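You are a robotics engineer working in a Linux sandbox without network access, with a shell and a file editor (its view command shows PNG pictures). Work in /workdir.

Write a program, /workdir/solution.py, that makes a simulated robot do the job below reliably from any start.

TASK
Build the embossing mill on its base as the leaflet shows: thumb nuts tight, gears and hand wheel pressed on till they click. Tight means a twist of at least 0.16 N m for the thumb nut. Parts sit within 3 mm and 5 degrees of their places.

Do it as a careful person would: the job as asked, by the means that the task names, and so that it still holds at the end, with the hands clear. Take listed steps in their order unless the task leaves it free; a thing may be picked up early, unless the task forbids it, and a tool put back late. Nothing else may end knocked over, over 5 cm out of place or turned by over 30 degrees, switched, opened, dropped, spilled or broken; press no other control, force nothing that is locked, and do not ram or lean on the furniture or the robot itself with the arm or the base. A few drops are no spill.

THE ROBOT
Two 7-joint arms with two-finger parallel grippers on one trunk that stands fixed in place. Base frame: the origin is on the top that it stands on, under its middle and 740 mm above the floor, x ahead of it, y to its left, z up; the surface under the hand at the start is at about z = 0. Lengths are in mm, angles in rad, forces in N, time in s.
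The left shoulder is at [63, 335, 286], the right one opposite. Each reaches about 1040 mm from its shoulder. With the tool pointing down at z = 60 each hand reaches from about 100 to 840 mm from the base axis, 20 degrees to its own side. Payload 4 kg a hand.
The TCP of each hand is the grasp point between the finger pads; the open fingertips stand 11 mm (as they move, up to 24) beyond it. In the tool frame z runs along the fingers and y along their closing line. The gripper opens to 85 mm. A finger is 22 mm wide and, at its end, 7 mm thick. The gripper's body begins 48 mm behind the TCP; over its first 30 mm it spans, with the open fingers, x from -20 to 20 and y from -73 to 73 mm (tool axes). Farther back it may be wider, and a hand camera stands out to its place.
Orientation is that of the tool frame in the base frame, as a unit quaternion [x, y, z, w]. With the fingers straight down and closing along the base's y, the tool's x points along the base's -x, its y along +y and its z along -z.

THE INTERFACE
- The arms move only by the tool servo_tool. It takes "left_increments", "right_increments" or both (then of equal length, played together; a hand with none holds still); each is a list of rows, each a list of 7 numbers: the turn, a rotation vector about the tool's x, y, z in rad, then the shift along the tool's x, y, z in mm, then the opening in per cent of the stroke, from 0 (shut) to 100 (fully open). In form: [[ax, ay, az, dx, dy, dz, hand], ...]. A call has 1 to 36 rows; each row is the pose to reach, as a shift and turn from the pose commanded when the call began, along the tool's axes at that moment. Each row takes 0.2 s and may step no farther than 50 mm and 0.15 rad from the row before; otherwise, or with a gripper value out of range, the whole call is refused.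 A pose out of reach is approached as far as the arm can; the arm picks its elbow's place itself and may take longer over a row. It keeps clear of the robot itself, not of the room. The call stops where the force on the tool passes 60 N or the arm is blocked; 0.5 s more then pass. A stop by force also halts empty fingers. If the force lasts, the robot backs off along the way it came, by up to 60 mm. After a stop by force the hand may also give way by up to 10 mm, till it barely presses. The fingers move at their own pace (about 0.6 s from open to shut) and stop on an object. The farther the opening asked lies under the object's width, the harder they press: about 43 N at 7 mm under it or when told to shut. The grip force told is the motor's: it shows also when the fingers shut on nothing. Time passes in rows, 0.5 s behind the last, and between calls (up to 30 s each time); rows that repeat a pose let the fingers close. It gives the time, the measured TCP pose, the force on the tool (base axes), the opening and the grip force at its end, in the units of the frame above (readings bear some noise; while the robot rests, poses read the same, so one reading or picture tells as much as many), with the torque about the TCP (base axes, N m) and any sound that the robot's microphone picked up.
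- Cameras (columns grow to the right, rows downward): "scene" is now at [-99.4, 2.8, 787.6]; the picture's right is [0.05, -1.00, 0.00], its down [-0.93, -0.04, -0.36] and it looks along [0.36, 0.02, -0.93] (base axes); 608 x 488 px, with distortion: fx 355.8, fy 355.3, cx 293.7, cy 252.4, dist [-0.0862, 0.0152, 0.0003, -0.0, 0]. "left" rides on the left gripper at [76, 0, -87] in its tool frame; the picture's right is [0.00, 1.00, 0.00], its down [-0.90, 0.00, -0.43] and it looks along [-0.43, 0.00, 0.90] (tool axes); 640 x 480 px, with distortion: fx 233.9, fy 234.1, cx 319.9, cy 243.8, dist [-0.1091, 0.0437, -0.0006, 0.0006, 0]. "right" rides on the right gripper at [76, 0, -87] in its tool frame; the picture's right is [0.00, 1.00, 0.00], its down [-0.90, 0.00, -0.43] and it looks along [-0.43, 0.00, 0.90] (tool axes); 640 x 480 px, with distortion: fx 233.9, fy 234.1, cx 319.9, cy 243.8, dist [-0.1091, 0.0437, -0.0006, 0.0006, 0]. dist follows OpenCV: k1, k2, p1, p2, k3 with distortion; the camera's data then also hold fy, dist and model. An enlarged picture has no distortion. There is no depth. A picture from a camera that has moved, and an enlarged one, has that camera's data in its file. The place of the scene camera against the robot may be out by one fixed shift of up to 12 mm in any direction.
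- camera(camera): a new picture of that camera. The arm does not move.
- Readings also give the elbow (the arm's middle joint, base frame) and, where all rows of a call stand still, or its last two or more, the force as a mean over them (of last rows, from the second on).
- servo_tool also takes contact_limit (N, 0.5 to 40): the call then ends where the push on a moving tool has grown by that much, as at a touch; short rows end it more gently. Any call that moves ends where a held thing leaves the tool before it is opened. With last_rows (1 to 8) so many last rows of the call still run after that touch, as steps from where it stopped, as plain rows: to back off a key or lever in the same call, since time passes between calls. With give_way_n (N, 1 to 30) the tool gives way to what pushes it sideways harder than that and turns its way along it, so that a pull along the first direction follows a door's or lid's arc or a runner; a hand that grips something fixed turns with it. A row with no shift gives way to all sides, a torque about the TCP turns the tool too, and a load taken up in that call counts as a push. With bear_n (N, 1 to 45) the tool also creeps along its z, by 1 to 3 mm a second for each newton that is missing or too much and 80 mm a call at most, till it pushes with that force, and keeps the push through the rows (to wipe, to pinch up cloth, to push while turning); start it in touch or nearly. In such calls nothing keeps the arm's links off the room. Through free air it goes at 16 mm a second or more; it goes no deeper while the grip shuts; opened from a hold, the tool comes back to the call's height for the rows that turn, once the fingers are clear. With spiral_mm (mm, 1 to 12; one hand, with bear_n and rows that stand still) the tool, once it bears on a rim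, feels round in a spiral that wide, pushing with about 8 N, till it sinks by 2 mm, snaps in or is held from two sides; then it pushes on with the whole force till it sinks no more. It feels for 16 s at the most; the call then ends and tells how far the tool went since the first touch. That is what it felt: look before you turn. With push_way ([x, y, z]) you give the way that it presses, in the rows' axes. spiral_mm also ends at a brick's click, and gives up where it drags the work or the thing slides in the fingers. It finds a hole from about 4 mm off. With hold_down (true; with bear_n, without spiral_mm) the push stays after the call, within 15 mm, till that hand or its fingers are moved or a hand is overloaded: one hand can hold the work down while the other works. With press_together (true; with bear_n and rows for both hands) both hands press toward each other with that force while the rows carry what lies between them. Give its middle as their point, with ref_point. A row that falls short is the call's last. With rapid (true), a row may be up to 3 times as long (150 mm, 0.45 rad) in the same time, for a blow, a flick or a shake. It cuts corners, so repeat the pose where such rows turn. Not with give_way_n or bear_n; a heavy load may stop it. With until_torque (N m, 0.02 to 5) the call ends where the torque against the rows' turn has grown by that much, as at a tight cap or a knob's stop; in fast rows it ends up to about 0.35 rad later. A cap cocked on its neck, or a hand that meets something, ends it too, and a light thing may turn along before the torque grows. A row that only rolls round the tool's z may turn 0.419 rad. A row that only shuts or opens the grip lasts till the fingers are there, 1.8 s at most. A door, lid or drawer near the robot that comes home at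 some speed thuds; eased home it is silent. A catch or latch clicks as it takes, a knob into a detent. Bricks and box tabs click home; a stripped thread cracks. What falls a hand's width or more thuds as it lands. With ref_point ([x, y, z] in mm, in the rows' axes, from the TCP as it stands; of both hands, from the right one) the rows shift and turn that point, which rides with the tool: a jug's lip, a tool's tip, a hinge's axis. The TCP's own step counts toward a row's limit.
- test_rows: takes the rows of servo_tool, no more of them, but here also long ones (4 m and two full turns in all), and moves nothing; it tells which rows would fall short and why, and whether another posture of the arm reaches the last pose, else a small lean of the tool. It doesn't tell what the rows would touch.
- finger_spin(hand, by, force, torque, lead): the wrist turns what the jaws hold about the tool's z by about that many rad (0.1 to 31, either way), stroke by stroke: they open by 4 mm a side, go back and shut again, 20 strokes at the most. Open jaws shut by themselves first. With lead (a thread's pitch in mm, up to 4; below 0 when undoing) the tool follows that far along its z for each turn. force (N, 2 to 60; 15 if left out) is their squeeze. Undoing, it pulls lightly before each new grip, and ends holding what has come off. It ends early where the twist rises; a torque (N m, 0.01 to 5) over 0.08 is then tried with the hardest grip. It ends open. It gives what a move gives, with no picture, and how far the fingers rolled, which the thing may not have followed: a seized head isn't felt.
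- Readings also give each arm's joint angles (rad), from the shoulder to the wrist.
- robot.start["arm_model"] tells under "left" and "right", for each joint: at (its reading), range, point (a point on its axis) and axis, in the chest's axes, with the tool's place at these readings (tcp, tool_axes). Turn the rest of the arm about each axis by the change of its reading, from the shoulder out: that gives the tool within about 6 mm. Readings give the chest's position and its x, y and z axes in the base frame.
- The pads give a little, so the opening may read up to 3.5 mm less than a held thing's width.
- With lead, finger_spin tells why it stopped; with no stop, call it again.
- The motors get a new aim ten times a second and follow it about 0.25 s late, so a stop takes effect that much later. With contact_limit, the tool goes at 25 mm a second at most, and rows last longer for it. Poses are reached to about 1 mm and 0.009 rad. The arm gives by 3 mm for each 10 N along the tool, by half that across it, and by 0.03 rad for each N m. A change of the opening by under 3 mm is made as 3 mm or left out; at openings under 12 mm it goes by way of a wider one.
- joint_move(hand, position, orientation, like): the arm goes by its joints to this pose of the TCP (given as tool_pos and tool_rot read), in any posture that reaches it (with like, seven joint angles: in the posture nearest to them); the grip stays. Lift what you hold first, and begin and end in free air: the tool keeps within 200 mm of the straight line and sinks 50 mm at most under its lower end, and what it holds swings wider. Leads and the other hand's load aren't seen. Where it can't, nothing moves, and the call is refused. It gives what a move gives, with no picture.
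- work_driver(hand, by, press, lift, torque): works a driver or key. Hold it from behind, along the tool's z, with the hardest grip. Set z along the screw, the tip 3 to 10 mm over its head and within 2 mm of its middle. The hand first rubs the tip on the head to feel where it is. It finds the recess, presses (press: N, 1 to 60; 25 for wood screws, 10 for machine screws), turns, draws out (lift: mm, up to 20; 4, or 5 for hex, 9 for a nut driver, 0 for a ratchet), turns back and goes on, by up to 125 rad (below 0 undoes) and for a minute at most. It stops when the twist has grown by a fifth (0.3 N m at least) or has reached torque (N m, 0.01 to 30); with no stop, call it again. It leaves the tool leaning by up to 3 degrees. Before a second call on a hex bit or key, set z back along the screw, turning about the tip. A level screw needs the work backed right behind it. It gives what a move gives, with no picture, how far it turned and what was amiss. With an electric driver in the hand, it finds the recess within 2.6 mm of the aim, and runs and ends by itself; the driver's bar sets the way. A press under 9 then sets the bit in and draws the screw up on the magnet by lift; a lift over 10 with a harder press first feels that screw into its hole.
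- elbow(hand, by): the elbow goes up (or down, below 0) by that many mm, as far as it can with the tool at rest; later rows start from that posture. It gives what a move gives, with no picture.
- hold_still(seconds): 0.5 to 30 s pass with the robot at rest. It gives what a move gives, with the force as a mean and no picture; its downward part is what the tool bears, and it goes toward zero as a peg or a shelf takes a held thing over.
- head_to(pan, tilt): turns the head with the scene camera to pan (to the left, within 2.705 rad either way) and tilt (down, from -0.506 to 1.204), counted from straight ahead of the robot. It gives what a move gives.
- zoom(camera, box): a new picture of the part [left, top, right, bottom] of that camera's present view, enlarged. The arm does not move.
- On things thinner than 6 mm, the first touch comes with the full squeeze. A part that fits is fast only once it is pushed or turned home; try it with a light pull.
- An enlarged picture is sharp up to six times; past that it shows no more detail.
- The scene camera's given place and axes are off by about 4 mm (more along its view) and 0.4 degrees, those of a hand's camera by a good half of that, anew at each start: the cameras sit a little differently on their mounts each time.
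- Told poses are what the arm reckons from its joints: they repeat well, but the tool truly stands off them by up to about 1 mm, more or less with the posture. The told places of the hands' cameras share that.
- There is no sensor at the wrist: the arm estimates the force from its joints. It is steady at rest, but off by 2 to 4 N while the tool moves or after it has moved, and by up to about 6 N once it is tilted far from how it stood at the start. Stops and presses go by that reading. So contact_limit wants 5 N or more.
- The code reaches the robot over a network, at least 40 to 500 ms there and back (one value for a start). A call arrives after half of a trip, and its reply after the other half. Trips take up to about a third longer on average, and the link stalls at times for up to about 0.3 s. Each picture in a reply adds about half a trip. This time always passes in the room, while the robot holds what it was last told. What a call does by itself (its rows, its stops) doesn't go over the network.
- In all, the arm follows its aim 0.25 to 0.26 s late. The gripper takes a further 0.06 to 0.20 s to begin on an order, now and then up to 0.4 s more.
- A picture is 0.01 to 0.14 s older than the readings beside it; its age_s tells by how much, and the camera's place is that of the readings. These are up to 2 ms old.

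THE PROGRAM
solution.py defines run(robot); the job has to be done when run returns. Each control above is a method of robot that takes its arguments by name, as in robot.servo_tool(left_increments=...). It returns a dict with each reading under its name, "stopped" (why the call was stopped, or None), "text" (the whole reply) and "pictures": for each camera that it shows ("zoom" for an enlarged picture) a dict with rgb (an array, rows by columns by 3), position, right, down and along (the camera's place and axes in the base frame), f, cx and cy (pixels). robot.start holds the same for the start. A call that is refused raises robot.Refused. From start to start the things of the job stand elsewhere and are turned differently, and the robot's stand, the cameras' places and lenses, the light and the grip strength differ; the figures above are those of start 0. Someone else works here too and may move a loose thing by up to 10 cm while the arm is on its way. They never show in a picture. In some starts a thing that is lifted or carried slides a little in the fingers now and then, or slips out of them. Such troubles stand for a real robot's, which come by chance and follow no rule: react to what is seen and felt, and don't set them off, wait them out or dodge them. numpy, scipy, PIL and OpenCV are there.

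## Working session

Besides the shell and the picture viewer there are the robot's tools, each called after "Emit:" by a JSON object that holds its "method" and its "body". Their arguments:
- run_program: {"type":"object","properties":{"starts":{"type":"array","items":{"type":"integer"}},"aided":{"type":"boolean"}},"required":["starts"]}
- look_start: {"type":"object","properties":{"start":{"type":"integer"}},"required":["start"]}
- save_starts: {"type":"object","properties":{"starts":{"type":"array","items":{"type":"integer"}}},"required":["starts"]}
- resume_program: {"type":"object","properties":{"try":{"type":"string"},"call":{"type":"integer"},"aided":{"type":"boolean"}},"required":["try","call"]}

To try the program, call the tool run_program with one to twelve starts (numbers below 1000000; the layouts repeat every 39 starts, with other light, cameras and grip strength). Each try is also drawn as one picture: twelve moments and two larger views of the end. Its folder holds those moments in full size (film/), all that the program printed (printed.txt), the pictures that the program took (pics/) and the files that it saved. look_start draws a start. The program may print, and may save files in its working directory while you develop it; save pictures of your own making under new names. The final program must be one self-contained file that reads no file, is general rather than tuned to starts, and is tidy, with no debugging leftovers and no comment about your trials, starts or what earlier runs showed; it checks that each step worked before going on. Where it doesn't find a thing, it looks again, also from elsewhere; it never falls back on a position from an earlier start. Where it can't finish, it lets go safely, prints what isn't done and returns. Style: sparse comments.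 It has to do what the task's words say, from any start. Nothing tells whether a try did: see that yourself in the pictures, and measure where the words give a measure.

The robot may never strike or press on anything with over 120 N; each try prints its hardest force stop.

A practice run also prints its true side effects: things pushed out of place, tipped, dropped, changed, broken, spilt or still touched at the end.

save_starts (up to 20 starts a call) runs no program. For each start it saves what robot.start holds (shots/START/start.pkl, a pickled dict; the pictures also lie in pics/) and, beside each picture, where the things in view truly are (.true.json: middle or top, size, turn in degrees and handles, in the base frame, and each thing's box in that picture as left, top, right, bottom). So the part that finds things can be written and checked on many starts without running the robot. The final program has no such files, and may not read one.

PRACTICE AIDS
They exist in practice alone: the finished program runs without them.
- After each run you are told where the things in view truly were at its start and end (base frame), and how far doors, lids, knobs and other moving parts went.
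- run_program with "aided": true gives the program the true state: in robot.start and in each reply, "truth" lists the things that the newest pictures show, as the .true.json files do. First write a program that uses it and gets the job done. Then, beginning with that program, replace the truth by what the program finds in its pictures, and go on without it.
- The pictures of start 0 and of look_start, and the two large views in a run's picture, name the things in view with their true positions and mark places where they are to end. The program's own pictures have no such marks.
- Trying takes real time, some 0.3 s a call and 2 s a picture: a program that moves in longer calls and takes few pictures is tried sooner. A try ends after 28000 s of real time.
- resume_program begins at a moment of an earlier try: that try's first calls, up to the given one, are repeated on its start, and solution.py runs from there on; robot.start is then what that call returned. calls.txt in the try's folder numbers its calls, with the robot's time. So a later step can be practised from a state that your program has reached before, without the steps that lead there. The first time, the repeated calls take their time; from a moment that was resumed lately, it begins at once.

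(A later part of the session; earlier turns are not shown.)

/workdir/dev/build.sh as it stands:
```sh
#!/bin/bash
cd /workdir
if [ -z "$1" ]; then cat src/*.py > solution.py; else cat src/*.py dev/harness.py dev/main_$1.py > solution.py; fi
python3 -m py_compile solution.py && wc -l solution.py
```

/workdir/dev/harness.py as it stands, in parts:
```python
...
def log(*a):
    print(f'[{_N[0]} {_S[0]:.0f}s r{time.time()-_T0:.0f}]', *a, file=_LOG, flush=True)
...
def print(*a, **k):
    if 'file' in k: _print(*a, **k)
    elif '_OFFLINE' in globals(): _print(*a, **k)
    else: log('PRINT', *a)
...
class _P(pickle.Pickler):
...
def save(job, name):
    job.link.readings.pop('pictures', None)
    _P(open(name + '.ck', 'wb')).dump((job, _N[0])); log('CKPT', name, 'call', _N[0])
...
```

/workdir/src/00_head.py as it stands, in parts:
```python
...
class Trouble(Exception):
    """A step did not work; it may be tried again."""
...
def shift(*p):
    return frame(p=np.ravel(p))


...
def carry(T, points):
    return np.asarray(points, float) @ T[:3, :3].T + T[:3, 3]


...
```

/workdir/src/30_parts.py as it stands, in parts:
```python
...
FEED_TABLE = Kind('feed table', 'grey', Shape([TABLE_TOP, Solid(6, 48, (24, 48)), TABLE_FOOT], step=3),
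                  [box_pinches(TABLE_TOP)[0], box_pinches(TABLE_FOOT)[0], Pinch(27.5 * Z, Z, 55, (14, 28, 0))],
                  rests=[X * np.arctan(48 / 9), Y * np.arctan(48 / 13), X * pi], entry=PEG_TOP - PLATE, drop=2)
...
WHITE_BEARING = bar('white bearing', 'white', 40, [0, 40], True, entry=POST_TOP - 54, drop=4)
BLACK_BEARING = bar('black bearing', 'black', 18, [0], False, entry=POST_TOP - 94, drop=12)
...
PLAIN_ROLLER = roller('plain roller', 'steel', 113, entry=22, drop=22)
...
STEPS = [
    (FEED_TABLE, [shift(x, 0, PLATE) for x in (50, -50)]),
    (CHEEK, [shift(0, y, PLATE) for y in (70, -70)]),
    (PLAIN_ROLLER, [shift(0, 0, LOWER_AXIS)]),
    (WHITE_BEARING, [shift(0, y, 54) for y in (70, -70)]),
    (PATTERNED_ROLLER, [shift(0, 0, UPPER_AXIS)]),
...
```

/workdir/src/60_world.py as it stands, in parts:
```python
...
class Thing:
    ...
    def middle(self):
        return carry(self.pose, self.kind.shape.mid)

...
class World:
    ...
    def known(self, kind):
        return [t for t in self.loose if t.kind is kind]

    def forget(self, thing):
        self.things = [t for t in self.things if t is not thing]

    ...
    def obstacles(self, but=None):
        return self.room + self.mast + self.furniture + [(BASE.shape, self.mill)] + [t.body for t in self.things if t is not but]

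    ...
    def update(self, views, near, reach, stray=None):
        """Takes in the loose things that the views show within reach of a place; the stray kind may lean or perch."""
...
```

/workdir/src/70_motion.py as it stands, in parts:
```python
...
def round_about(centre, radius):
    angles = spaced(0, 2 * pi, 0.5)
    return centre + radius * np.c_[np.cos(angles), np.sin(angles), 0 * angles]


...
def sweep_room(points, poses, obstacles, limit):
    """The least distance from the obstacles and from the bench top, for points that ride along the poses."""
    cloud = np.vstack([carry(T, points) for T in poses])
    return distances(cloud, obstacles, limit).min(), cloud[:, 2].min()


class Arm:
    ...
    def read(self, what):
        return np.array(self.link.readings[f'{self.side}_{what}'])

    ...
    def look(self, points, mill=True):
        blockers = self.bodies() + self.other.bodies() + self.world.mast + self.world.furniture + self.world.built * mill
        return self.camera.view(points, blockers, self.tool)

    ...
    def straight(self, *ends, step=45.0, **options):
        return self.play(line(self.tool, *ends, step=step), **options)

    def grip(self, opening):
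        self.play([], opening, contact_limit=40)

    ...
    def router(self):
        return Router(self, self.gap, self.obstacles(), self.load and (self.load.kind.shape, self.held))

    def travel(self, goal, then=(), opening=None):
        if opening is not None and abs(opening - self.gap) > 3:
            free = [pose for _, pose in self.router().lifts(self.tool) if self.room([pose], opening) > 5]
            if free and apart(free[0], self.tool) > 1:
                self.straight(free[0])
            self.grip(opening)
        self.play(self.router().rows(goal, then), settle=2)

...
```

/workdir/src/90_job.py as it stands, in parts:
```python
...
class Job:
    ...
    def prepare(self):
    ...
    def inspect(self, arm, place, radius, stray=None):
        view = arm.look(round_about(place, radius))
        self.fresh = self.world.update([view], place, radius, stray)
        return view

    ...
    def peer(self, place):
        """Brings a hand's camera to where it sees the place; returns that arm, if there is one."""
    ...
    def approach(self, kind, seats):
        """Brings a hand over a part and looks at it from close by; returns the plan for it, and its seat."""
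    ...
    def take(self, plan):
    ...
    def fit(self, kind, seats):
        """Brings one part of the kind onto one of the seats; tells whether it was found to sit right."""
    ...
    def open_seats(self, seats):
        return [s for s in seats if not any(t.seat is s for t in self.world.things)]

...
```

View /workdir/view/a.jpg

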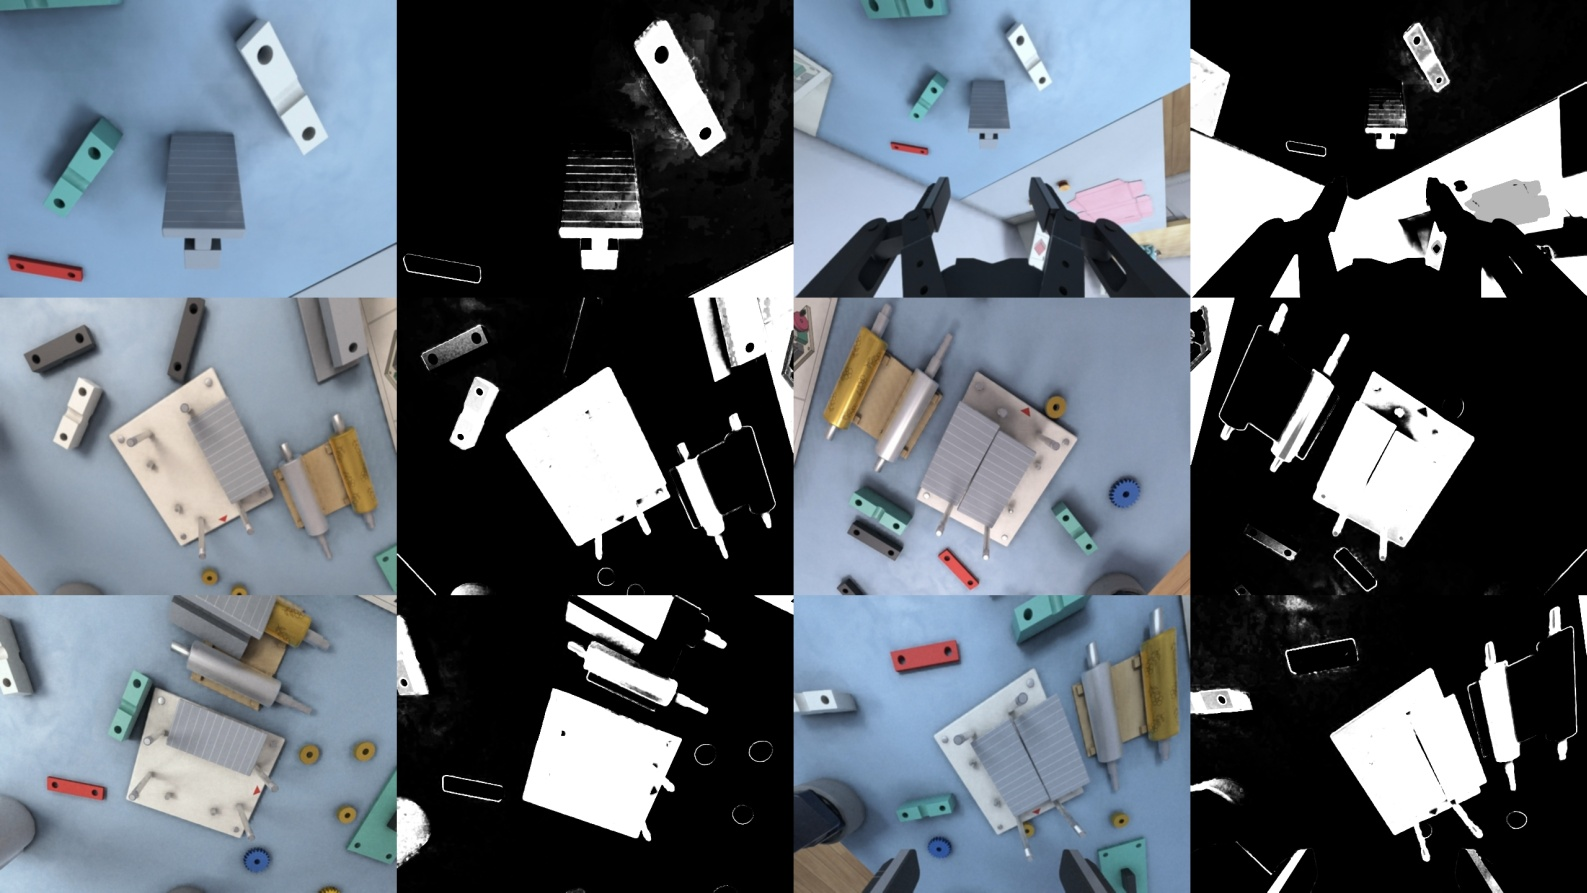

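```bash
cd /workdir && cat dev/main_exp.py; cat > dev/exp.py <<'E'
job = Job(robot); job.prepare(); save(job, 'prepared')
rng = np.random.default_rng(int(abs(job.world.mill[1, 3]) * 1000) + os.getpid())
upto = [0, 1, 2, 4, 5, 0, 1, 7][rng.integers(8)]; n = 0
for kind, seats in STEPS:
    for k in seats:
        n += 1
        if n <= upto: log('=====', n, kind.name); _CMD.update(cap=_N[0] + 100, step=n, cfg={}, drops=0); job.fit(kind, job.open_seats(seats))
_CMD.update(cap=1e9, step=0, cfg={}, drops=0)
W = job.world; t0 = time.time()
kinds = [k for k, s in STEPS if W.known(k)]
order = sorted(kinds, key=lambda k: rng.random() - 0.35 * (k in (FEED_TABLE, WHITE_BEARING, BLACK_BEARING, PLAIN_ROLLER)))
Job.search = lambda *a: (_ for _ in ()).throw(Trouble('no search'))
for i, kind in enumerate(order[:7]):
    if time.time() - t0 > 1500: break
    try:
        log('=====', 'drop', kind.name); W.upset = set()
        plan, seat = job.approach(kind, dict(STEPS)[kind]); job.take(plan); arm = plan.arm; thing = plan.thing
        others = [t for t in W.loose if t is not thing and 150 < t.middle[0] < 480 and abs(t.middle[1]) < 450]
        tgt = carry(W.mill, (rng.uniform(-85, 85), rng.uniform(-95, 95), 0)) if i in (1, 4) or not others else others[rng.integers(len(others))].middle + rng.normal(0, 10, 3)
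        goal = shift((tgt - thing.middle) * (1, 1, 0)) @ arm.tool
        for h in range(40, 260, 15):
            g = shift(0, 0, h) @ goal
            if sweep_room(arm.router().body, [g], arm.obstacles(), 30)[0] > 18: break
        arm.travel(g); place = thing.middle * (1, 1, 0) + 25 * Z
        arm.load = None; arm.grip(min(arm.gap + 16, 85)); W.forget(thing); arm.straight(shift(0, 0, 60) @ arm.tool, settle=2)
        arm = job.peer(place); P = arm.tool; ns = []
        job.inspect(arm, place, 170); wn = _N[0]
        for r, a in [(0, 0)] + [(25, a) for a in (0, 120, 240)] + [(45, a) for a in (60, 180, 300)]:
            if r: arm.straight(shift(r * np.cos(np.radians(a)), r * np.sin(np.radians(a)), 0) @ P, settle=2)
            arm.look(round_about(place, 170)); ns.append(_N[0])
        truth = [(t.get('name'), t.get('middle') or t.get('top')) for t in job.link.readings.get('truth', []) if kind.name in str(t.get('name'))]
        _P(open(f's{i}.ck', 'wb')).dump((W, kind.name, place, arm.side, ns, truth)); log('STEREO', i, kind.name, place, ns, truth)
        for t in W.known(kind): W.forget(t) if norm((t.middle - place)[:2]) < 120 else None
    except (Trouble, Hopeless) as e:
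        log('PRINT', 'skip', e)
        for a in job.arms:
            if a.load: t = a.load; a.load = None; a.grip(85); W.forget(t)
E
python3 -c "
import json,glob
print(json.load(open(glob.glob('/workdir/shots/5/pics/*scene*.true.json')[0])) if glob.glob('/workdir/shots/5/pics/*scene*.true.json') else glob.glob('/workdir/shots/5/**',recursive=True))" | cut -c1-700
```

```text
def run(robot):
    _ROBOT[0] = robot
    try:
        exec(open('/workdir/dev/exp.py').read(), globals())
    except Exception:
        log(traceback.format_exc()); _print('EXC')
{'time_s': 0.0, 'things': [{'name': 'side cheek', 'centre': [156.0, 52.0, 20.0], 'size': [20.0, 84.0, 40.0], 'yaw': 3.0, 'tilt': 0, 'foot_top_z': [0.0, 40.0], 'box': [257, 328, 295, 344]}, {'name': 'side cheek', 'centre': [98.0, 198.0, 20.0], 'size': [20.0, 84.0, 40.0], 'yaw': 22.0, 'tilt': 0, 'foot_top_z': [0.0, 40.0], 'box': [188, 349, 230, 375]}, {'name': 'white bearing', 'centre': [133.0, -70.0, 20.0], 'size': [20.0, 84.0, 40.0], 'yaw': -9.0, 'tilt': 0, 'foot_top_z': [0.0, 40.0], 'box': [310, 336, 350, 355]}, {'name': 'white bearing', 'centre': [380.0, 298.0, 20.0], 'size': [20.0, 84.0, 40.0], 'yaw': 78.0, 'tilt': 0, 'foot_top_z': [0.0, 40.0], 'box': [172, 236, 194, 272]}, {'name': 'blac
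```

```bash
cd /workdir && python3 - <<'E'
s=open('dev/exp.py').read()
s=s.replace("job = Job(robot)","_CMD.update(step=0, cfg={}, drops=0); job = Job(_ROBOT[0])")
s=s.replace("[(t.get('name'), t.get('middle') or t.get('top')) for t in job.link.readings.get('truth', []) if kind.name in str(t.get('name'))]","[t for t in (lambda x: x['things'] if isinstance(x, dict) else x)(job.link.readings.get('truth', [])) if kind.name in str(t.get('name'))]")
s=s.replace("arm.side, ns, truth)); log('STEREO', i, kind.name, place, ns, truth)","arm.side, ns, truth, wn)); log('STEREO', i, kind.name, place, ns, [(t['centre'], t['tilt']) for t in truth])")
s=s.replace("arm = job.peer(place); P","arm = job.peer(place)\n        if arm is None: continue\n        P")
open('dev/exp.py','w').write(s)
E
dev/build.sh exp
```

```text
2096 solution.py
```

Emit:
{"method": "run_program", "body": {"starts": [3,8,12,20,27,28,29,31,32,33], "aided": true}}

```text
start 3: the program ran to its end; ended at 314 s after 173 calls; force stops 0; side effects: none; picture: runs/029_start3/film.png
truly, at the start (base frame, mm): side cheek middle [161.0, 395.0, 20.0], turned -92.0 degrees; side cheek middle [389.0, 470.0, 20.0], turned -119.0 degrees; white bearing middle [238.0, 273.0, 20.0], turned -82.0 degrees; white bearing middle [73.0, 212.0, 20.0], turned -15.0 degrees; black bearing middle [161.0, 61.0, 9.0], turned -39.0 degrees; black bearing middle [333.0, 346.0, 9.0], turned 69.0 degrees; pressure pad middle [470.0, 174.0, 4.0], turned -121.0 degrees; pressure pad middle [520.0, 282.0, 4.0], turned 175.0 degrees; feed table middle [282.0, 207.0, 28.0], turned -9.0 degrees; feed table middle [534.0, 439.0, 28.0], turned 166.0 degrees; plain roller middle [433.0, -18.0, 22.0], turned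 -178.0 degrees; patterned roller middle [506.0, -13.0, 22.0], turned -179.0 degrees; top bridge middle [461.0, -357.0, 16.0], turned 107.0 degrees; thumb nut middle [321.0, -351.0, 9.0], turned 106.0 degrees; thumb nut middle [166.0, -107.0, 9.0], turned 44.0 degrees; thumb nut middle [221.0, -145.0, 9.0], turned 27.0 degrees
truly, at the end (base frame, mm): side cheek middle [161.0, 395.0, 20.0], turned -92.0 degrees; side cheek middle [389.0, 470.0, 20.0], turned -119.0 degrees; white bearing middle [203.0, 162.0, 20.0], turned -19.0 degrees; white bearing middle [349.0, 32.0, 89.0], turned -4.0 degrees; black bearing middle [248.0, -238.0, 19.0], turned -33.0 degrees; black bearing middle [333.0, 346.0, 9.0], turned 69.0 degrees; pressure pad middle [470.0, 174.0, 4.0], turned -121.0 degrees; pressure pad middle [520.0, 282.0, 4.0], turned 175.0 degrees; feed table middle [286.0, 192.0, 28.0], turned 21.0 degrees; feed table middle [348.0, 10.0, 42.0], turned 90.0 degrees; plain roller middle [274.0, -142.0, 22.0], turned 90.0 degrees; patterned roller middle [252.0, 307.0, 16.0], turned -13.0 degrees; top bridge middle [461.0, -357.0, 16.0], turned 107.0 degrees; thumb nut middle [321.0, -351.0, 9.0], turned 106.0 degrees; thumb nut middle [166.0, -107.0, 9.0], turned 44.0 degrees; thumb nut middle [221.0, -145.0, 9.0], turned 27.0 degrees

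start 8: the program ran to its end; ended at 283 s after 100 calls; force stops 0; side effects: none; picture: runs/029_start8/film.png
truly, at the start (base frame, mm): side cheek middle [174.0, 368.0, 20.0], turned 9.0 degrees; side cheek middle [303.0, 291.0, 20.0], turned -93.0 degrees; white bearing middle [231.0, 554.0, 20.0], turned -174.0 degrees; white bearing middle [496.0, 506.0, 20.0], turned 84.0 degrees; black bearing middle [329.0, 559.0, 9.0], turned -153.0 degrees; black bearing middle [150.0, 224.0, 9.0], turned 8.0 degrees; pressure pad middle [576.0, 413.0, 4.0], turned 38.0 degrees; pressure pad middle [259.0, 370.0, 4.0], turned -178.0 degrees; feed table middle [479.0, 316.0, 28.0], turned -76.0 degrees; feed table middle [440.0, 437.0, 28.0], turned 169.0 degrees; plain roller middle [426.0, 132.0, 22.0], turned -176.0 degrees; patterned roller middle [498.0, 141.0, 22.0], turned -177.0 degrees; top bridge middle [512.0, -204.0, 16.0], turned -166.0 degrees; thumb nut middle [487.0, -20.0, 9.0], turned -65.0 degrees; thumb nut middle [410.0, -300.0, 9.0], turned 84.0 degrees; thumb nut middle [241.0, -192.0, 9.0], turned 145.0 degrees
truly, at the end (base frame, mm): side cheek middle [174.0, 368.0, 20.0], turned 9.0 degrees; side cheek middle [303.0, 291.0, 20.0], turned -93.0 degrees; white bearing middle [231.0, 554.0, 20.0], turned -174.0 degrees; white bearing middle [301.0, 58.0, 56.0], turned 18.0 degrees; black bearing middle [329.0, 559.0, 9.0], turned -153.0 degrees; black bearing middle [150.0, 224.0, 9.0], turned 8.0 degrees; pressure pad middle [576.0, 413.0, 4.0], turned 38.0 degrees; pressure pad middle [259.0, 370.0, 4.0], turned -178.0 degrees; feed table middle [348.0, 110.0, 42.0], turned -90.0 degrees; feed table middle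 [440.0, 437.0, 28.0], turned 169.0 degrees; plain roller middle [425.0, 132.0, 22.0], turned -178.0 degrees; patterned roller middle [498.0, 141.0, 22.0], turned -177.0 degrees; top bridge middle [424.0, -347.0, 26.0], turned -173.0 degrees; thumb nut middle [487.0, -20.0, 9.0], turned -65.0 degrees; thumb nut middle [241.0, -192.0, 9.0], turned 146.0 degrees; thumb nut middle [118.0, -7.0, 9.0], turned 67.0 degrees

start 12: the program ran to its end; ended at 323 s after 197 calls; force stops 0; side effects: none; picture: runs/029_start12/film.png
truly, at the start (base frame, mm): side cheek middle [180.0, 346.0, 20.0], turned -148.0 degrees; side cheek middle [512.0, 523.0, 20.0], turned 15.0 degrees; white bearing middle [378.0, 296.0, 20.0], turned 78.0 degrees; white bearing middle [377.0, 228.0, 20.0], turned -74.0 degrees; black bearing middle [146.0, 89.0, 9.0], turned -48.0 degrees; black bearing middle [134.0, 229.0, 9.0], turned 15.0 degrees; pressure pad middle [71.0, 434.0, 4.0], turned 138.0 degrees; pressure pad middle [207.0, 202.0, 4.0], turned -179.0 degrees; feed table middle [399.0, 406.0, 28.0], turned -120.0 degrees; feed table middle [239.0, 586.0, 28.0], turned 148.0 degrees; plain roller middle [420.0, 50.0, 22.0], turned -175.0 degrees; patterned roller middle [492.0, 59.0, 22.0], turned -177.0 degrees; top bridge middle [459.0, -257.0, 16.0], turned 6.0 degrees; thumb nut middle [312.0, -226.0, 9.0], turned 144.0 degrees; thumb nut middle [328.0, -46.0, 9.0], turned -92.0 degrees; thumb nut middle [379.0, -163.0, 9.0], turned -66.0 degrees
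truly, at the end (base frame, mm): side cheek middle [180.0, 346.0, 20.0], turned -148.0 degrees; side cheek middle [379.0, -156.0, 38.0], turned 15.0 degrees; white bearing middle [378.0, 296.0, 20.0], turned 78.0 degrees; white bearing middle [380.0, 228.0, 20.0], turned -74.0 degrees; black bearing middle [256.0, 265.0, 9.0], turned -36.0 degrees; black bearing middle [133.0, 228.0, 9.0], turned 13.0 degrees; pressure pad middle [377.0, 232.0, 44.0], turned -180.0 degrees; feed table middle [398.0, 407.0, 28.0], turned -120.0 degrees; feed table middle [239.0, 586.0, 28.0], turned 148.0 degrees; plain roller middle [420.0, 50.0, 22.0], turned -177.0 degrees; patterned roller middle [289.0, -50.0, 18.0], turned 20.0 degrees; top bridge middle [459.0, -257.0, 16.0], turned 6.0 degrees; thumb nut middle [312.0, -226.0, 9.0], turned 144.0 degrees; thumb nut middle [370.0, 168.0, 23.0], turned -81.0 degrees; thumb nut middle [379.0, -163.0, 9.0], turned -66.0 degrees; thumb nut middle [166.0, -96.0, 9.0], turned 176.0 degrees

start 20: the program ran to its end; ended at 362 s after 167 calls; force stops 0; side effects: none; picture: runs/029_start20/film.png
truly, at the start (base frame, mm): side cheek middle [156.0, 107.0, 20.0], turned 23.0 degrees; side cheek middle [100.0, 455.0, 20.0], turned 10.0 degrees; white bearing middle [367.0, 561.0, 20.0], turned 23.0 degrees; white bearing middle [326.0, 435.0, 20.0], turned 33.0 degrees; black bearing middle [216.0, 247.0, 9.0], turned -64.0 degrees; black bearing middle [329.0, 331.0, 9.0], turned 155.0 degrees; pressure pad middle [151.0, 569.0, 4.0], turned -109.0 degrees; pressure pad middle [134.0, 217.0, 4.0], turned 2.0 degrees; feed table middle [440.0, 269.0, 28.0], turned -90.0 degrees; feed table middle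 [600.0, 450.0, 28.0], turned -145.0 degrees; plain roller middle [415.0, 83.0, 22.0], turned 179.0 degrees; patterned roller middle [487.0, 85.0, 22.0], turned 178.0 degrees; top bridge middle [456.0, -233.0, 16.0], turned -6.0 degrees; thumb nut middle [192.0, -259.0, 9.0], turned -97.0 degrees; thumb nut middle [239.0, -146.0, 9.0], turned -101.0 degrees; thumb nut middle [398.0, -70.0, 9.0], turned 22.0 degrees
truly, at the end (base frame, mm): side cheek middle [156.0, 107.0, 20.0], turned 23.0 degrees; white bearing middle [431.0, 566.0, 10.0], turned -150.0 degrees; white bearing middle [326.0, 435.0, 20.0], turned 33.0 degrees; black bearing middle [216.0, 247.0, 9.0], turned -64.0 degrees; black bearing middle [329.0, 331.0, 9.0], turned 155.0 degrees; pressure pad middle [151.0, 569.0, 4.0], turned -109.0 degrees; pressure pad middle [134.0, 217.0, 4.0], turned 2.0 degrees; feed table middle [495.0, 333.0, 21.0], turned -65.0 degrees; feed table middle [348.0, 110.0, 42.0], turned -90.0 degrees; plain roller middle [296.0, -15.0, 24.0], turned -172.0 degrees; patterned roller middle [488.0, 85.0, 22.0], turned 176.0 degrees; top bridge middle [456.0, -233.0, 16.0], turned -6.0 degrees; thumb nut middle [192.0, -259.0, 9.0], turned -97.0 degrees; thumb nut middle [239.0, -146.0, 9.0], turned -101.0 degrees; thumb nut middle [507.0, -58.0, 12.0], turned -139.0 degrees; thumb nut middle [195.0, -214.0, 9.0], turned -98.0 degrees

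start 27: the program ran to its end; ended at 641 s after 264 calls; force stops 0; side effects: none; picture: runs/029_start27/film.png
truly, at the start (base frame, mm): side cheek middle [115.0, 23.0, 20.0], turned 56.0 degrees; side cheek middle [206.0, 341.0, 20.0], turned -1.0 degrees; white bearing middle [398.0, 329.0, 20.0], turned -116.0 degrees; white bearing middle [302.0, 463.0, 20.0], turned 43.0 degrees; black bearing middle [308.0, 231.0, 9.0], turned 111.0 degrees; black bearing middle [103.0, 224.0, 9.0], turned -179.0 degrees; pressure pad middle [540.0, 312.0, 4.0], turned -114.0 degrees; pressure pad middle [239.0, 134.0, 4.0], turned 68.0 degrees; feed table middle [503.0, 210.0, 28.0], turned -90.0 degrees; feed table middle [569.0, 434.0, 28.0], turned -22.0 degrees; plain roller middle [416.0, 25.0, 22.0], turned -171.0 degrees; patterned roller middle [487.0, 39.0, 22.0], turned -173.0 degrees; top bridge middle [391.0, -342.0, 16.0], turned -168.0 degrees; thumb nut middle [238.0, -320.0, 9.0], turned 130.0 degrees; thumb nut middle [389.0, -226.0, 9.0], turned -169.0 degrees; thumb nut middle [392.0, -450.0, 9.0], turned 146.0 degrees
truly, at the end (base frame, mm): side cheek middle [298.0, 79.0, 34.0], turned 90.0 degrees; side cheek middle [298.0, -60.0, 34.0], turned 90.0 degrees; white bearing middle [324.0, 391.0, 20.0], turned -116.0 degrees; white bearing middle [302.0, 463.0, 20.0], turned 43.0 degrees; black bearing middle [307.0, 232.0, 9.0], turned 110.0 degrees; black bearing middle [103.0, 224.0, 9.0], turned -179.0 degrees; pressure pad middle [540.0, 312.0, 4.0], turned -114.0 degrees; pressure pad middle [190.0, 104.0, 4.0], turned 171.0 degrees; feed table middle [248.0, 10.0, 42.0], turned -90.0 degrees; feed table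 middle [348.0, 10.0, 42.0], turned -90.0 degrees; plain roller middle [298.0, -5.0, 54.0], turned -180.0 degrees; patterned roller middle [360.0, -148.0, 17.0], turned -143.0 degrees; top bridge middle [259.0, 150.0, 23.0], turned 173.0 degrees; thumb nut middle [238.0, -320.0, 9.0], turned 130.0 degrees; thumb nut middle [310.0, -17.0, 75.0], turned -174.0 degrees; thumb nut middle [392.0, -450.0, 9.0], turned 146.0 degrees

start 28: the program ran to its end; ended at 241 s after 138 calls; force stops 0; side effects: mill table1 is still touched; picture: runs/029_start28/film.png
truly, at the start (base frame, mm): side cheek middle [170.0, 175.0, 20.0], turned 55.0 degrees; side cheek middle [133.0, 97.0, 20.0], turned 118.0 degrees; white bearing middle [158.0, 267.0, 20.0], turned 42.0 degrees; white bearing middle [253.0, 440.0, 20.0], turned 7.0 degrees; black bearing middle [302.0, 311.0, 9.0], turned 75.0 degrees; black bearing middle [420.0, 274.0, 9.0], turned 171.0 degrees; pressure pad middle [340.0, 458.0, 4.0], turned -74.0 degrees; pressure pad middle [257.0, 598.0, 4.0], turned 79.0 degrees; feed table middle [666.0, 413.0, 28.0], turned -79.0 degrees; feed table middle [458.0, 511.0, 28.0], turned 135.0 degrees; plain roller middle [435.0, 73.0, 22.0], turned -170.0 degrees; patterned roller middle [506.0, 88.0, 22.0], turned -172.0 degrees; top bridge middle [560.0, -262.0, 16.0], turned -46.0 degrees; thumb nut middle [109.0, -243.0, 9.0], turned 114.0 degrees; thumb nut middle [366.0, -243.0, 9.0], turned 151.0 degrees; thumb nut middle [215.0, -194.0, 9.0], turned 175.0 degrees
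truly, at the end (base frame, mm): side cheek middle [170.0, 175.0, 20.0], turned 55.0 degrees; side cheek middle [133.0, 97.0, 20.0], turned 118.0 degrees; white bearing middle [158.0, 267.0, 20.0], turned 42.0 degrees; white bearing middle [341.0, -71.0, 20.0], turned -129.0 degrees; black bearing middle [302.0, 311.0, 9.0], turned 75.0 degrees; black bearing middle [420.0, 274.0, 9.0], turned 171.0 degrees; pressure pad middle [340.0, 458.0, 4.0], turned -74.0 degrees; pressure pad middle [257.0, 598.0, 4.0], turned 79.0 degrees; feed table middle [666.0, 413.0, 28.0], turned -79.0 degrees; feed table middle [392.0, 55.0, 27.0], turned 95.0 degrees; plain roller middle [437.0, 73.0, 22.0], turned 4.0 degrees; patterned roller middle [506.0, 88.0, 22.0], turned -172.0 degrees; top bridge middle [218.0, -188.0, 34.0], turned -46.0 degrees; thumb nut middle [109.0, -243.0, 9.0], turned 114.0 degrees; thumb nut middle [366.0, -243.0, 9.0], turned 151.0 degrees; thumb nut middle [208.0, 6.0, 9.0], turned 125.0 degrees

start 29: the program ran to its end; ended at 454 s after 257 calls; force stops 0; side effects: none; picture: runs/029_start29/film.png
truly, at the start (base frame, mm): side cheek middle [183.0, 42.0, 20.0], turned 153.0 degrees; side cheek middle [539.0, 404.0, 20.0], turned 93.0 degrees; white bearing middle [189.0, 292.0, 20.0], turned 2.0 degrees; white bearing middle [141.0, 416.0, 20.0], turned 178.0 degrees; black bearing middle [400.0, 270.0, 9.0], turned -98.0 degrees; black bearing middle [351.0, 411.0, 9.0], turned 90.0 degrees; pressure pad middle [465.0, 521.0, 4.0], turned -41.0 degrees; pressure pad middle [248.0, 577.0, 4.0], turned -66.0 degrees; feed table middle [495.0, 316.0, 28.0], turned -85.0 degrees; feed table middle [666.0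, 388.0, 28.0], turned -6.0 degrees; plain roller middle [437.0, 96.0, 22.0], turned -175.0 degrees; patterned roller middle [509.0, 105.0, 22.0], turned -177.0 degrees; top bridge middle [420.0, -162.0, 16.0], turned -153.0 degrees; thumb nut middle [302.0, -50.0, 9.0], turned 143.0 degrees; thumb nut middle [430.0, -53.0, 9.0], turned 61.0 degrees; thumb nut middle [279.0, -342.0, 9.0], turned 65.0 degrees
truly, at the end (base frame, mm):

start 31: the program ran to its end; ended at 364 s after 211 calls; force stops 0; side effects: none; picture: runs/029_start31/film.png
truly, at the start (base frame, mm): side cheek middle [284.0, 88.0, 20.0], turned 54.0 degrees; side cheek middle [396.0, 188.0, 20.0], turned 116.0 degrees; white bearing middle [309.0, 280.0, 20.0], turned 0.0 degrees; white bearing middle [450.0, 349.0, 20.0], turned -108.0 degrees; black bearing middle [492.0, -13.0, 9.0], turned 58.0 degrees; black bearing middle [107.0, 125.0, 9.0], turned 76.0 degrees; pressure pad middle [155.0, 229.0, 4.0], turned 104.0 degrees; pressure pad middle [192.0, 134.0, 4.0], turned -3.0 degrees; feed table middle [490.0, 182.0, 28.0], turned -97.0 degrees; feed table middle [608.0, 251.0, 28.0], turned 137.0 degrees; plain roller middle [406.0, -177.0, 22.0], turned -174.0 degrees; patterned roller middle [478.0, -167.0, 22.0], turned -176.0 degrees; top bridge middle [510.0, -506.0, 16.0], turned -29.0 degrees; thumb nut middle [139.0, -41.0, 9.0], turned 140.0 degrees; thumb nut middle [627.0, -347.0, 9.0], turned -177.0 degrees; thumb nut middle [277.0, -200.0, 9.0], turned 107.0 degrees
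truly, at the end (base frame, mm):

start 32: the program ran to its end; ended at 324 s after 160 calls; force stops 0; side effects: none; picture: runs/029_start32/film.png
truly, at the start (base frame, mm): side cheek middle [253.0, -136.0, 20.0], turned -93.0 degrees; side cheek middle [162.0, 418.0, 20.0], turned -56.0 degrees; white bearing middle [409.0, 318.0, 20.0], turned -135.0 degrees; white bearing middle [157.0, 103.0, 20.0], turned 55.0 degrees; black bearing middle [168.0, 341.0, 9.0], turned 112.0 degrees; black bearing middle [173.0, 260.0, 9.0], turned 87.0 degrees; pressure pad middle [56.0, 101.0, 4.0], turned -111.0 degrees; pressure pad middle [301.0, 315.0, 4.0], turned -86.0 degrees; feed table middle [428.0, 226.0, 28.0], turned -10.0 degrees; feed table middle [581.0, 352.0, 28.0], turned -2.0 degrees; plain roller middle [422.0, 35.0, 22.0], turned -159.0 degrees; patterned roller middle [488.0, 64.0, 22.0], turned -161.0 degrees; top bridge middle [614.0, -309.0, 16.0], turned 36.0 degrees; thumb nut middle [305.0, -243.0, 9.0], turned 94.0 degrees; thumb nut middle [479.0, -138.0, 9.0], turned 101.0 degrees; thumb nut middle [346.0, -164.0, 9.0], turned -73.0 degrees
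truly, at the end (base frame, mm): side cheek middle [253.0, -136.0, 20.0], turned -93.0 degrees; side cheek middle [162.0, 418.0, 20.0], turned -56.0 degrees; white bearing middle [409.0, 318.0, 20.0], turned -135.0 degrees; white bearing middle [157.0, 103.0, 20.0], turned 55.0 degrees; black bearing middle [168.0, 341.0, 9.0], turned 112.0 degrees; black bearing middle [293.0, 18.0, 23.0], turned 92.0 degrees; pressure pad middle [36.0, 111.0, 4.0], turned -111.0 degrees; pressure pad middle [142.0, 110.0, 44.0], turned -86.0 degrees; feed table middle [428.0, 225.0, 28.0], turned -9.0 degrees; feed table middle [581.0, 352.0, 28.0], turned -2.0 degrees; plain roller middle [418.0, 38.0, 22.0], turned 16.0 degrees; patterned roller middle [78.0, -2.0, 16.0], turned -26.0 degrees; top bridge middle [614.0, -309.0, 16.0], turned 36.0 degrees; thumb nut middle [305.0, -243.0, 9.0], turned 94.0 degrees; thumb nut middle [479.0, -138.0, 9.0], turned 101.0 degrees; thumb nut middle [346.0, -164.0, 9.0], turned -73.0 degrees

start 33: the program ran to its end; ended at 20 s after 11 calls; force stops 0; side effects: none; picture: runs/029_start33/film.png
truly, at the start (base frame, mm): side cheek middle [96.0, 45.0, 20.0], turned 49.0 degrees; side cheek middle [62.0, 440.0, 20.0], turned -68.0 degrees; white bearing middle [277.0, 479.0, 20.0], turned 71.0 degrees; white bearing middle [249.0, 311.0, 20.0], turned -19.0 degrees; black bearing middle [19.0, 240.0, 9.0], turned -116.0 degrees; black bearing middle [263.0, 400.0, 9.0], turned 82.0 degrees; pressure pad middle [268.0, 548.0, 4.0], turned -87.0 degrees; pressure pad middle [594.0, 466.0, 4.0], turned 92.0 degrees; feed table middle [410.0, 392.0, 28.0], turned 83.0 degrees; feed table middle [509.0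, 576.0, 28.0], turned 59.0 degrees; plain roller middle [376.0, 186.0, 22.0], turned 176.0 degrees; patterned roller middle [449.0, 184.0, 22.0], turned 174.0 degrees; top bridge middle [384.0, -141.0, 16.0], turned 80.0 degrees; thumb nut middle [203.0, 7.0, 9.0], turned -12.0 degrees; thumb nut middle [122.0, -171.0, 9.0], turned -38.0 degrees; thumb nut middle [373.0, 4.0, 9.0], turned 103.0 degrees
truly, at the end (base frame, mm): side cheek middle [96.0, 45.0, 20.0], turned 49.0 degrees; side cheek middle [62.0, 440.0, 20.0], turned -68.0 degrees; white bearing middle [277.0, 479.0, 20.0], turned 71.0 degrees; white bearing middle [249.0, 311.0, 20.0], turned -19.0 degrees; black bearing middle [19.0, 240.0, 9.0], turned -116.0 degrees; black bearing middle [263.0, 400.0, 9.0], turned 82.0 degrees; pressure pad middle [268.0, 548.0, 4.0], turned -87.0 degrees; pressure pad middle [594.0, 466.0, 4.0], turned 92.0 degrees; feed table middle [410.0, 392.0, 28.0], turned 83.0 degrees; feed table middle [509.0, 576.0, 28.0], turned 59.0 degrees; plain roller middle [376.0, 186.0, 22.0], turned 176.0 degrees; patterned roller middle [449.0, 184.0, 22.0], turned 174.0 degrees; top bridge middle [384.0, -141.0, 16.0], turned 80.0 degrees; thumb nut middle [203.0, 7.0, 9.0], turned -12.0 degrees; thumb nut middle [122.0, -171.0, 9.0], turned -38.0 degrees; thumb nut middle [373.0, 4.0, 9.0], turned 103.0 degrees
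EXC
```

```bash
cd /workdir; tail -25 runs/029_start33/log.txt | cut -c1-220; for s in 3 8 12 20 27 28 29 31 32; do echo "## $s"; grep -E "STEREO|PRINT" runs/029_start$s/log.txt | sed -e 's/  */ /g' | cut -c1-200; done
```

```text
[8 16s r20] servo_tool right 15 {} [290.7, 173.9, 223.5] gap 85.3 F [-0.9, -1.6, -0.8] err [ 0.3 -0.1 -0.1  0.1 -0.2 -0.2]  
[9 16s r21] zoom right [167  80 471 308]
[10 20s r25] servo_tool right 14 {} [242.3, 193.9, 193.7] gap 85.3 F [-1.7, 0.3, -0.9] err [ 0.3  0.3 -0.5 -0.1 -0.  -0.2]  
[11 20s r26] zoom right [140  52 517 334]
[11 20s r44] Traceback (most recent call last):
  File "solution.py", line 2094, in run
    exec(open('/workdir/dev/exp.py').read(), globals())
    ~~~~^^^^^^^^^^^^^^^^^^^^^^^^^^^^^^^^^^^^^^^^^^^^^^^
  File "<string>", line 1, in <module>
  File "solution.py", line 1699, in prepare
    world.face_triangle(self.calibrate(self.use(arm)))
                                       ~~~~~~~~^^^^^
  File "solution.py", line 1662, in use
    arm.other.park()
    ~~~~~~~~~~~~~~^^
  File "solution.py", line 1175, in park
    self.travel(goal)
    ~~~~~~~~~~~^^^^^^
  File "solution.py", line 1165, in travel
    self.play(self.router().rows(goal, then), settle=2)
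              ~~~~~~~~~~~~~~~~~~^^^^^^^^^^^^
  File "solution.py", line 1244, in rows
    raise Trouble(f'the {arm.side} hand has no room')
<run_path>.Trouble: the right hand has no room

## 3
[35 101s r258] PRINT the fingers did not close on the feed table; trying again
[82 172s r368] STEREO 0 black bearing [ 245.95 -234.8 25. ] [70, 72, 74, 76, 78, 80, 82] [([249.0, -238.0, 19.0], 14), ([333.0, 346.0, 9.0], 0)]
[111 231s r444] STEREO 1 white bearing [339.87 28.62 25. ] [99, 101, 103, 105, 107, 109, 111] [([238.0, 273.0, 20.0], 0), ([353.0, 30.0, 89.0], 0)]
[137 264s r499] STEREO 2 plain roller [ 320.32 -110.46 25. ] [125, 127, 129, 131, 133, 135, 137] [([274.0, -142.0, 22.0], 98)]
[137 264s r499] PRINT skip no search
[137 264s r499] PRINT skip no search
[144 274s r513] PRINT skip the right hand has no room
[173 314s r572] STEREO 6 patterned roller [232.94 256.05 25. ] [161, 163, 165, 167, 169, 171, 173] [([252.0, 307.0, 16.0], 90)]
## 8
[51 138s r283] PRINT skip the left hand has no room
[79 176s r334] STEREO 1 white bearing [326.14 44.77 25. ] [67, 69, 71, 73, 75, 77, 79] [([231.0, 554.0, 20.0], 0), ([301.0, 58.0, 56.0], 90)]
[91 209s r397] PRINT the left arm has no free way; trying another way
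[91 209s r400] PRINT the left arm has no free way; trying another way
[91 209s r402] PRINT the left arm has no free way; trying another way
[91 209s r407] PRINT the left arm has no free way; trying another way
[91 209s r410] PRINT the left arm has no free way; trying another way
[91 209s r414] PRINT the left arm has no free way; trying another way
[91 209s r419] PRINT the left arm has no free way; trying another way
[91 209s r424] PRINT the left arm has no free way; trying another way
[91 209s r428] PRINT the left arm has no free way; trying another way
[91 209s r432] PRINT the left arm has no free way; trying another way
[91 209s r432] PRINT skip the feed table cannot be approached
[92 240s r455] PRINT the left arm has no free way; trying another way
[92 240s r458] PRINT the left arm has no free way; trying another way
[92 240s r461] PRINT the left arm has no free way; trying another way
[92 240s r464] PRINT the left arm has no free way; trying another way
[92 240s r470] PRINT the left arm has no free way; trying another way
[92 240s r475] PRINT the left arm has no free way; trying another way
[92 240s r481] PRINT the left arm has no free way; trying another way
[92 240s r485] PRINT the left arm has no free way; trying another way
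[92 240s r489] PRINT the left arm has no free way; trying another way
[92 240s r496] PRINT the left arm has no free way; trying another way
[92 240s r496] PRINT skip the black bearing cannot be approached
[92 240s r500] PRINT the left arm has no free way; trying another way
[92 240s r505] PRINT the left arm has no free way; trying another way
[92 240s r508] PRINT the left arm has no free way; trying another way
[92 240s r511] PRINT the left arm has no free way; trying another way
[92 240s r517] PRINT the left arm has no free way; trying another way
[92 240s r520] PRINT the left arm has no free way; trying another way
[92 240s r524] PRINT the left arm has no free way; trying another way
[92 240s r528] PRINT the left arm has no free way; trying another way
[92 240s r532] PRINT the left arm has no free way; trying another way
[92 240s r535] PRINT the left arm has no free way; trying another way
[92 240s r535] PRINT skip the pressure pad cannot be approached
[99 281s r575] PRINT skip the left hand has no room
## 12
[54 124s r304] STEREO 0 blue gear [213.21 196.3 25. ] [42, 44, 46, 48, 50, 52, 54] []
[80 158s r354] STEREO 1 thumb nut [370.83 166.6 25. ] [68, 70, 72, 74, 76, 78, 80] [([312.0, -226.0, 9.0], 0), ([370.0, 168.0, 23.0], 0), ([379.0, -163.0, 9.0], 0)]
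[106 192s r400] STEREO 2 pressure pad [380.23 223.45 25. ] [94, 96, 98, 100, 102, 104, 106] [([71.0, 434.0, 4.0], 0), ([376.0, 232.0, 44.0], 0)]
[115 210s r419] PRINT skip the left hand has no room
[144 251s r465] STEREO 4 black bearing [318.16 199.28 25. ] [132, 134, 136, 138, 140, 142, 144] [([256.0, 265.0, 9.0], 0), ([133.0, 228.0, 9.0], 0)]
[171 291s r523] STEREO 5 side cheek [ 379.96 -156.06 25. ] [159, 161, 163, 165, 167, 169, 171] [([180.0, 346.0, 20.0], 0), ([379.0, -156.0, 38.0], 0)]
[197 323s r570] STEREO 6 patterned roller [250.35 -35.47 25. ] [185, 187, 189, 191, 193, 195, 197] [([289.0, -50.0, 18.0], 92)]
## 20
[35 117s r259] PRINT the fingers did not close on the feed table; trying again
[59 159s r331] PRINT skip no search
[87 227s r428] STEREO 1 plain roller [304.54 15.82 25. ] [75, 77, 79, 81, 83, 85, 87] [([296.0, -15.0, 24.0], 101)]
[94 237s r439] PRINT skip the right hand has no room
[103 257s r463] PRINT skip the right hand has no room
[131 297s r516] STEREO 4 thumb nut [372.62 24.99 25. ] [119, 121, 123, 125, 127, 129, 131] [([192.0, -259.0, 9.0], 0), ([239.0, -146.0, 9.0], 0), ([507.0, -58.0, 12.0], 48)]
[140 317s r539] PRINT skip the white bearing left the fingers
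[167 361s r598] STEREO 6 yellow gear [ 341.83 -180.36 25. ] [155, 157, 159, 161, 163, 165, 167] []
## 27
[120 309s r593] PRINT SEARCH
[151 406s r761] PRINT skip the right hand has no room
[190 465s r825] STEREO 2 patterned roller [ 290.94 -169.8 25. ] [178, 180, 182, 184, 186, 188, 190] [([360.0, -148.0, 17.0], 92)]
[216 497s r857] STEREO 3 top bridge [253.68 130.87 25. ] [204, 206, 208, 210, 212, 214, 216] [([259.0, 150.0, 23.0], 9)]
[223 513s r868] PRINT skip the fingers did not close on the white bearing
[255 624s r1004] STEREO 5 hand wheel [ 200.29 -248.42 25. ] [243, 245, 247, 249, 251, 253, 255] []
[263 639s r1017] PRINT skip the left hand has no room
## 28
[54 119s r294] STEREO 0 feed table [421.75 84.22 25. ] [42, 44, 46, 48, 50, 52, 54] [([666.0, 413.0, 28.0], 0), ([388.0, 55.0, 30.0], 40)]
[80 154s r348] STEREO 1 white bearing [371.32 28.87 25. ] [68, 70, 72, 74, 76, 78, 80] [([158.0, 267.0, 20.0], 0), ([341.0, -71.0, 20.0], 0)]
[87 170s r381] PRINT skip the left hand has no room
[115 203s r420] STEREO 3 top bridge [ 216.98 -189.12 25. ] [103, 105, 107, 109, 111, 113, 115] [([218.0, -188.0, 34.0], 0)]
[122 215s r436] PRINT skip the left hand has no room
[131 229s r450] PRINT skip the left hand has no room
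[138 241s r467] PRINT skip something is in the way of the fingers at the plain roller
## 29
[36 104s r271] PRINT the feed table left the fingers; trying again
[130 268s r533] STEREO 0 plain roller [299.91 -50.86 25. ] [118, 120, 122, 124, 126, 128, 130] [([50.0, -162.0, 16.0], 90)]
[157 308s r580] STEREO 1 white bearing [319.15 75.34 25. ] [145, 147, 149, 151, 153, 155, 157] []
[164 319s r593] PRINT skip the right hand has no room
[174 333s r609] PRINT skip the right hand has no room
[204 381s r669] STEREO 4 patterned roller [266.26 162.01 25. ] [192, 194, 196, 198, 200, 202, 204] []
[230 414s r713] STEREO 5 yellow gear [420.95 -63.44 25. ] [218, 220, 222, 224, 226, 228, 230] []
[257 454s r769] STEREO 6 top bridge [ 295.26 -345.82 25. ] [245, 247, 249, 251, 253, 255, 257] []
## 31
[70 164s r338] STEREO 0 black bearing [ 401.77 -177.38 25. ] [58, 60, 62, 64, 66, 68, 70] [([364.0, -213.0, 17.0], 12), ([107.0, 125.0, 9.0], 0)]
[97 207s r389] STEREO 1 yellow gear [ 275.66 -166.64 25. ] [85, 87, 89, 91, 93, 95, 97] []
[123 242s r430] STEREO 2 patterned roller [193.99 121.32 25. ] [111, 113, 115, 117, 119, 121, 123] [([235.0, 109.0, 16.0], 90)]
[130 251s r441] PRINT skip the right hand has no room
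[157 292s r508] STEREO 4 thumb nut [372.36 -39.21 25. ] [145, 147, 149, 151, 153, 155, 157] [([434.0, 78.0, 9.0], 180), ([627.0, -347.0, 9.0], 0), ([277.0, -200.0, 9.0], 0)]
[183 327s r559] STEREO 5 blue gear [ 388.57 -188.47 25. ] [171, 173, 175, 177, 179, 181, 183] []
[211 364s r605] STEREO 6 pressure pad [420.15 89.01 25. ] [199, 201, 203, 205, 207, 209, 211] []
## 32
[44 137s r297] PRINT skip the plain roller left the fingers
[71 175s r345] STEREO 1 black bearing [287.21 11.89 25. ] [59, 61, 63, 65, 67, 69, 71] [([168.0, 341.0, 9.0], 0), ([293.0, 18.0, 23.0], 0)]
[78 187s r362] PRINT skip the right hand has no room
[106 228s r417] STEREO 3 blue gear [157.88 83.86 25. ] [94, 96, 98, 100, 102, 104, 106] []
[132 267s r463] STEREO 4 patterned roller [244.46 -43.23 25. ] [120, 122, 124, 126, 128, 130, 132] [([78.0, -2.0, 16.0], 90)]
[158 301s r509] STEREO 5 pressure pad [140.21 107.35 25. ] [146, 148, 150, 152, 154, 156, 158] [([36.0, 111.0, 4.0], 0), ([142.0, 110.0, 44.0], 0)]
[160 324s r576] PRINT SHOVE [56.26 42.87 6.32]
[160 324s r576] PRINT skip no hand can take the yellow gear
```

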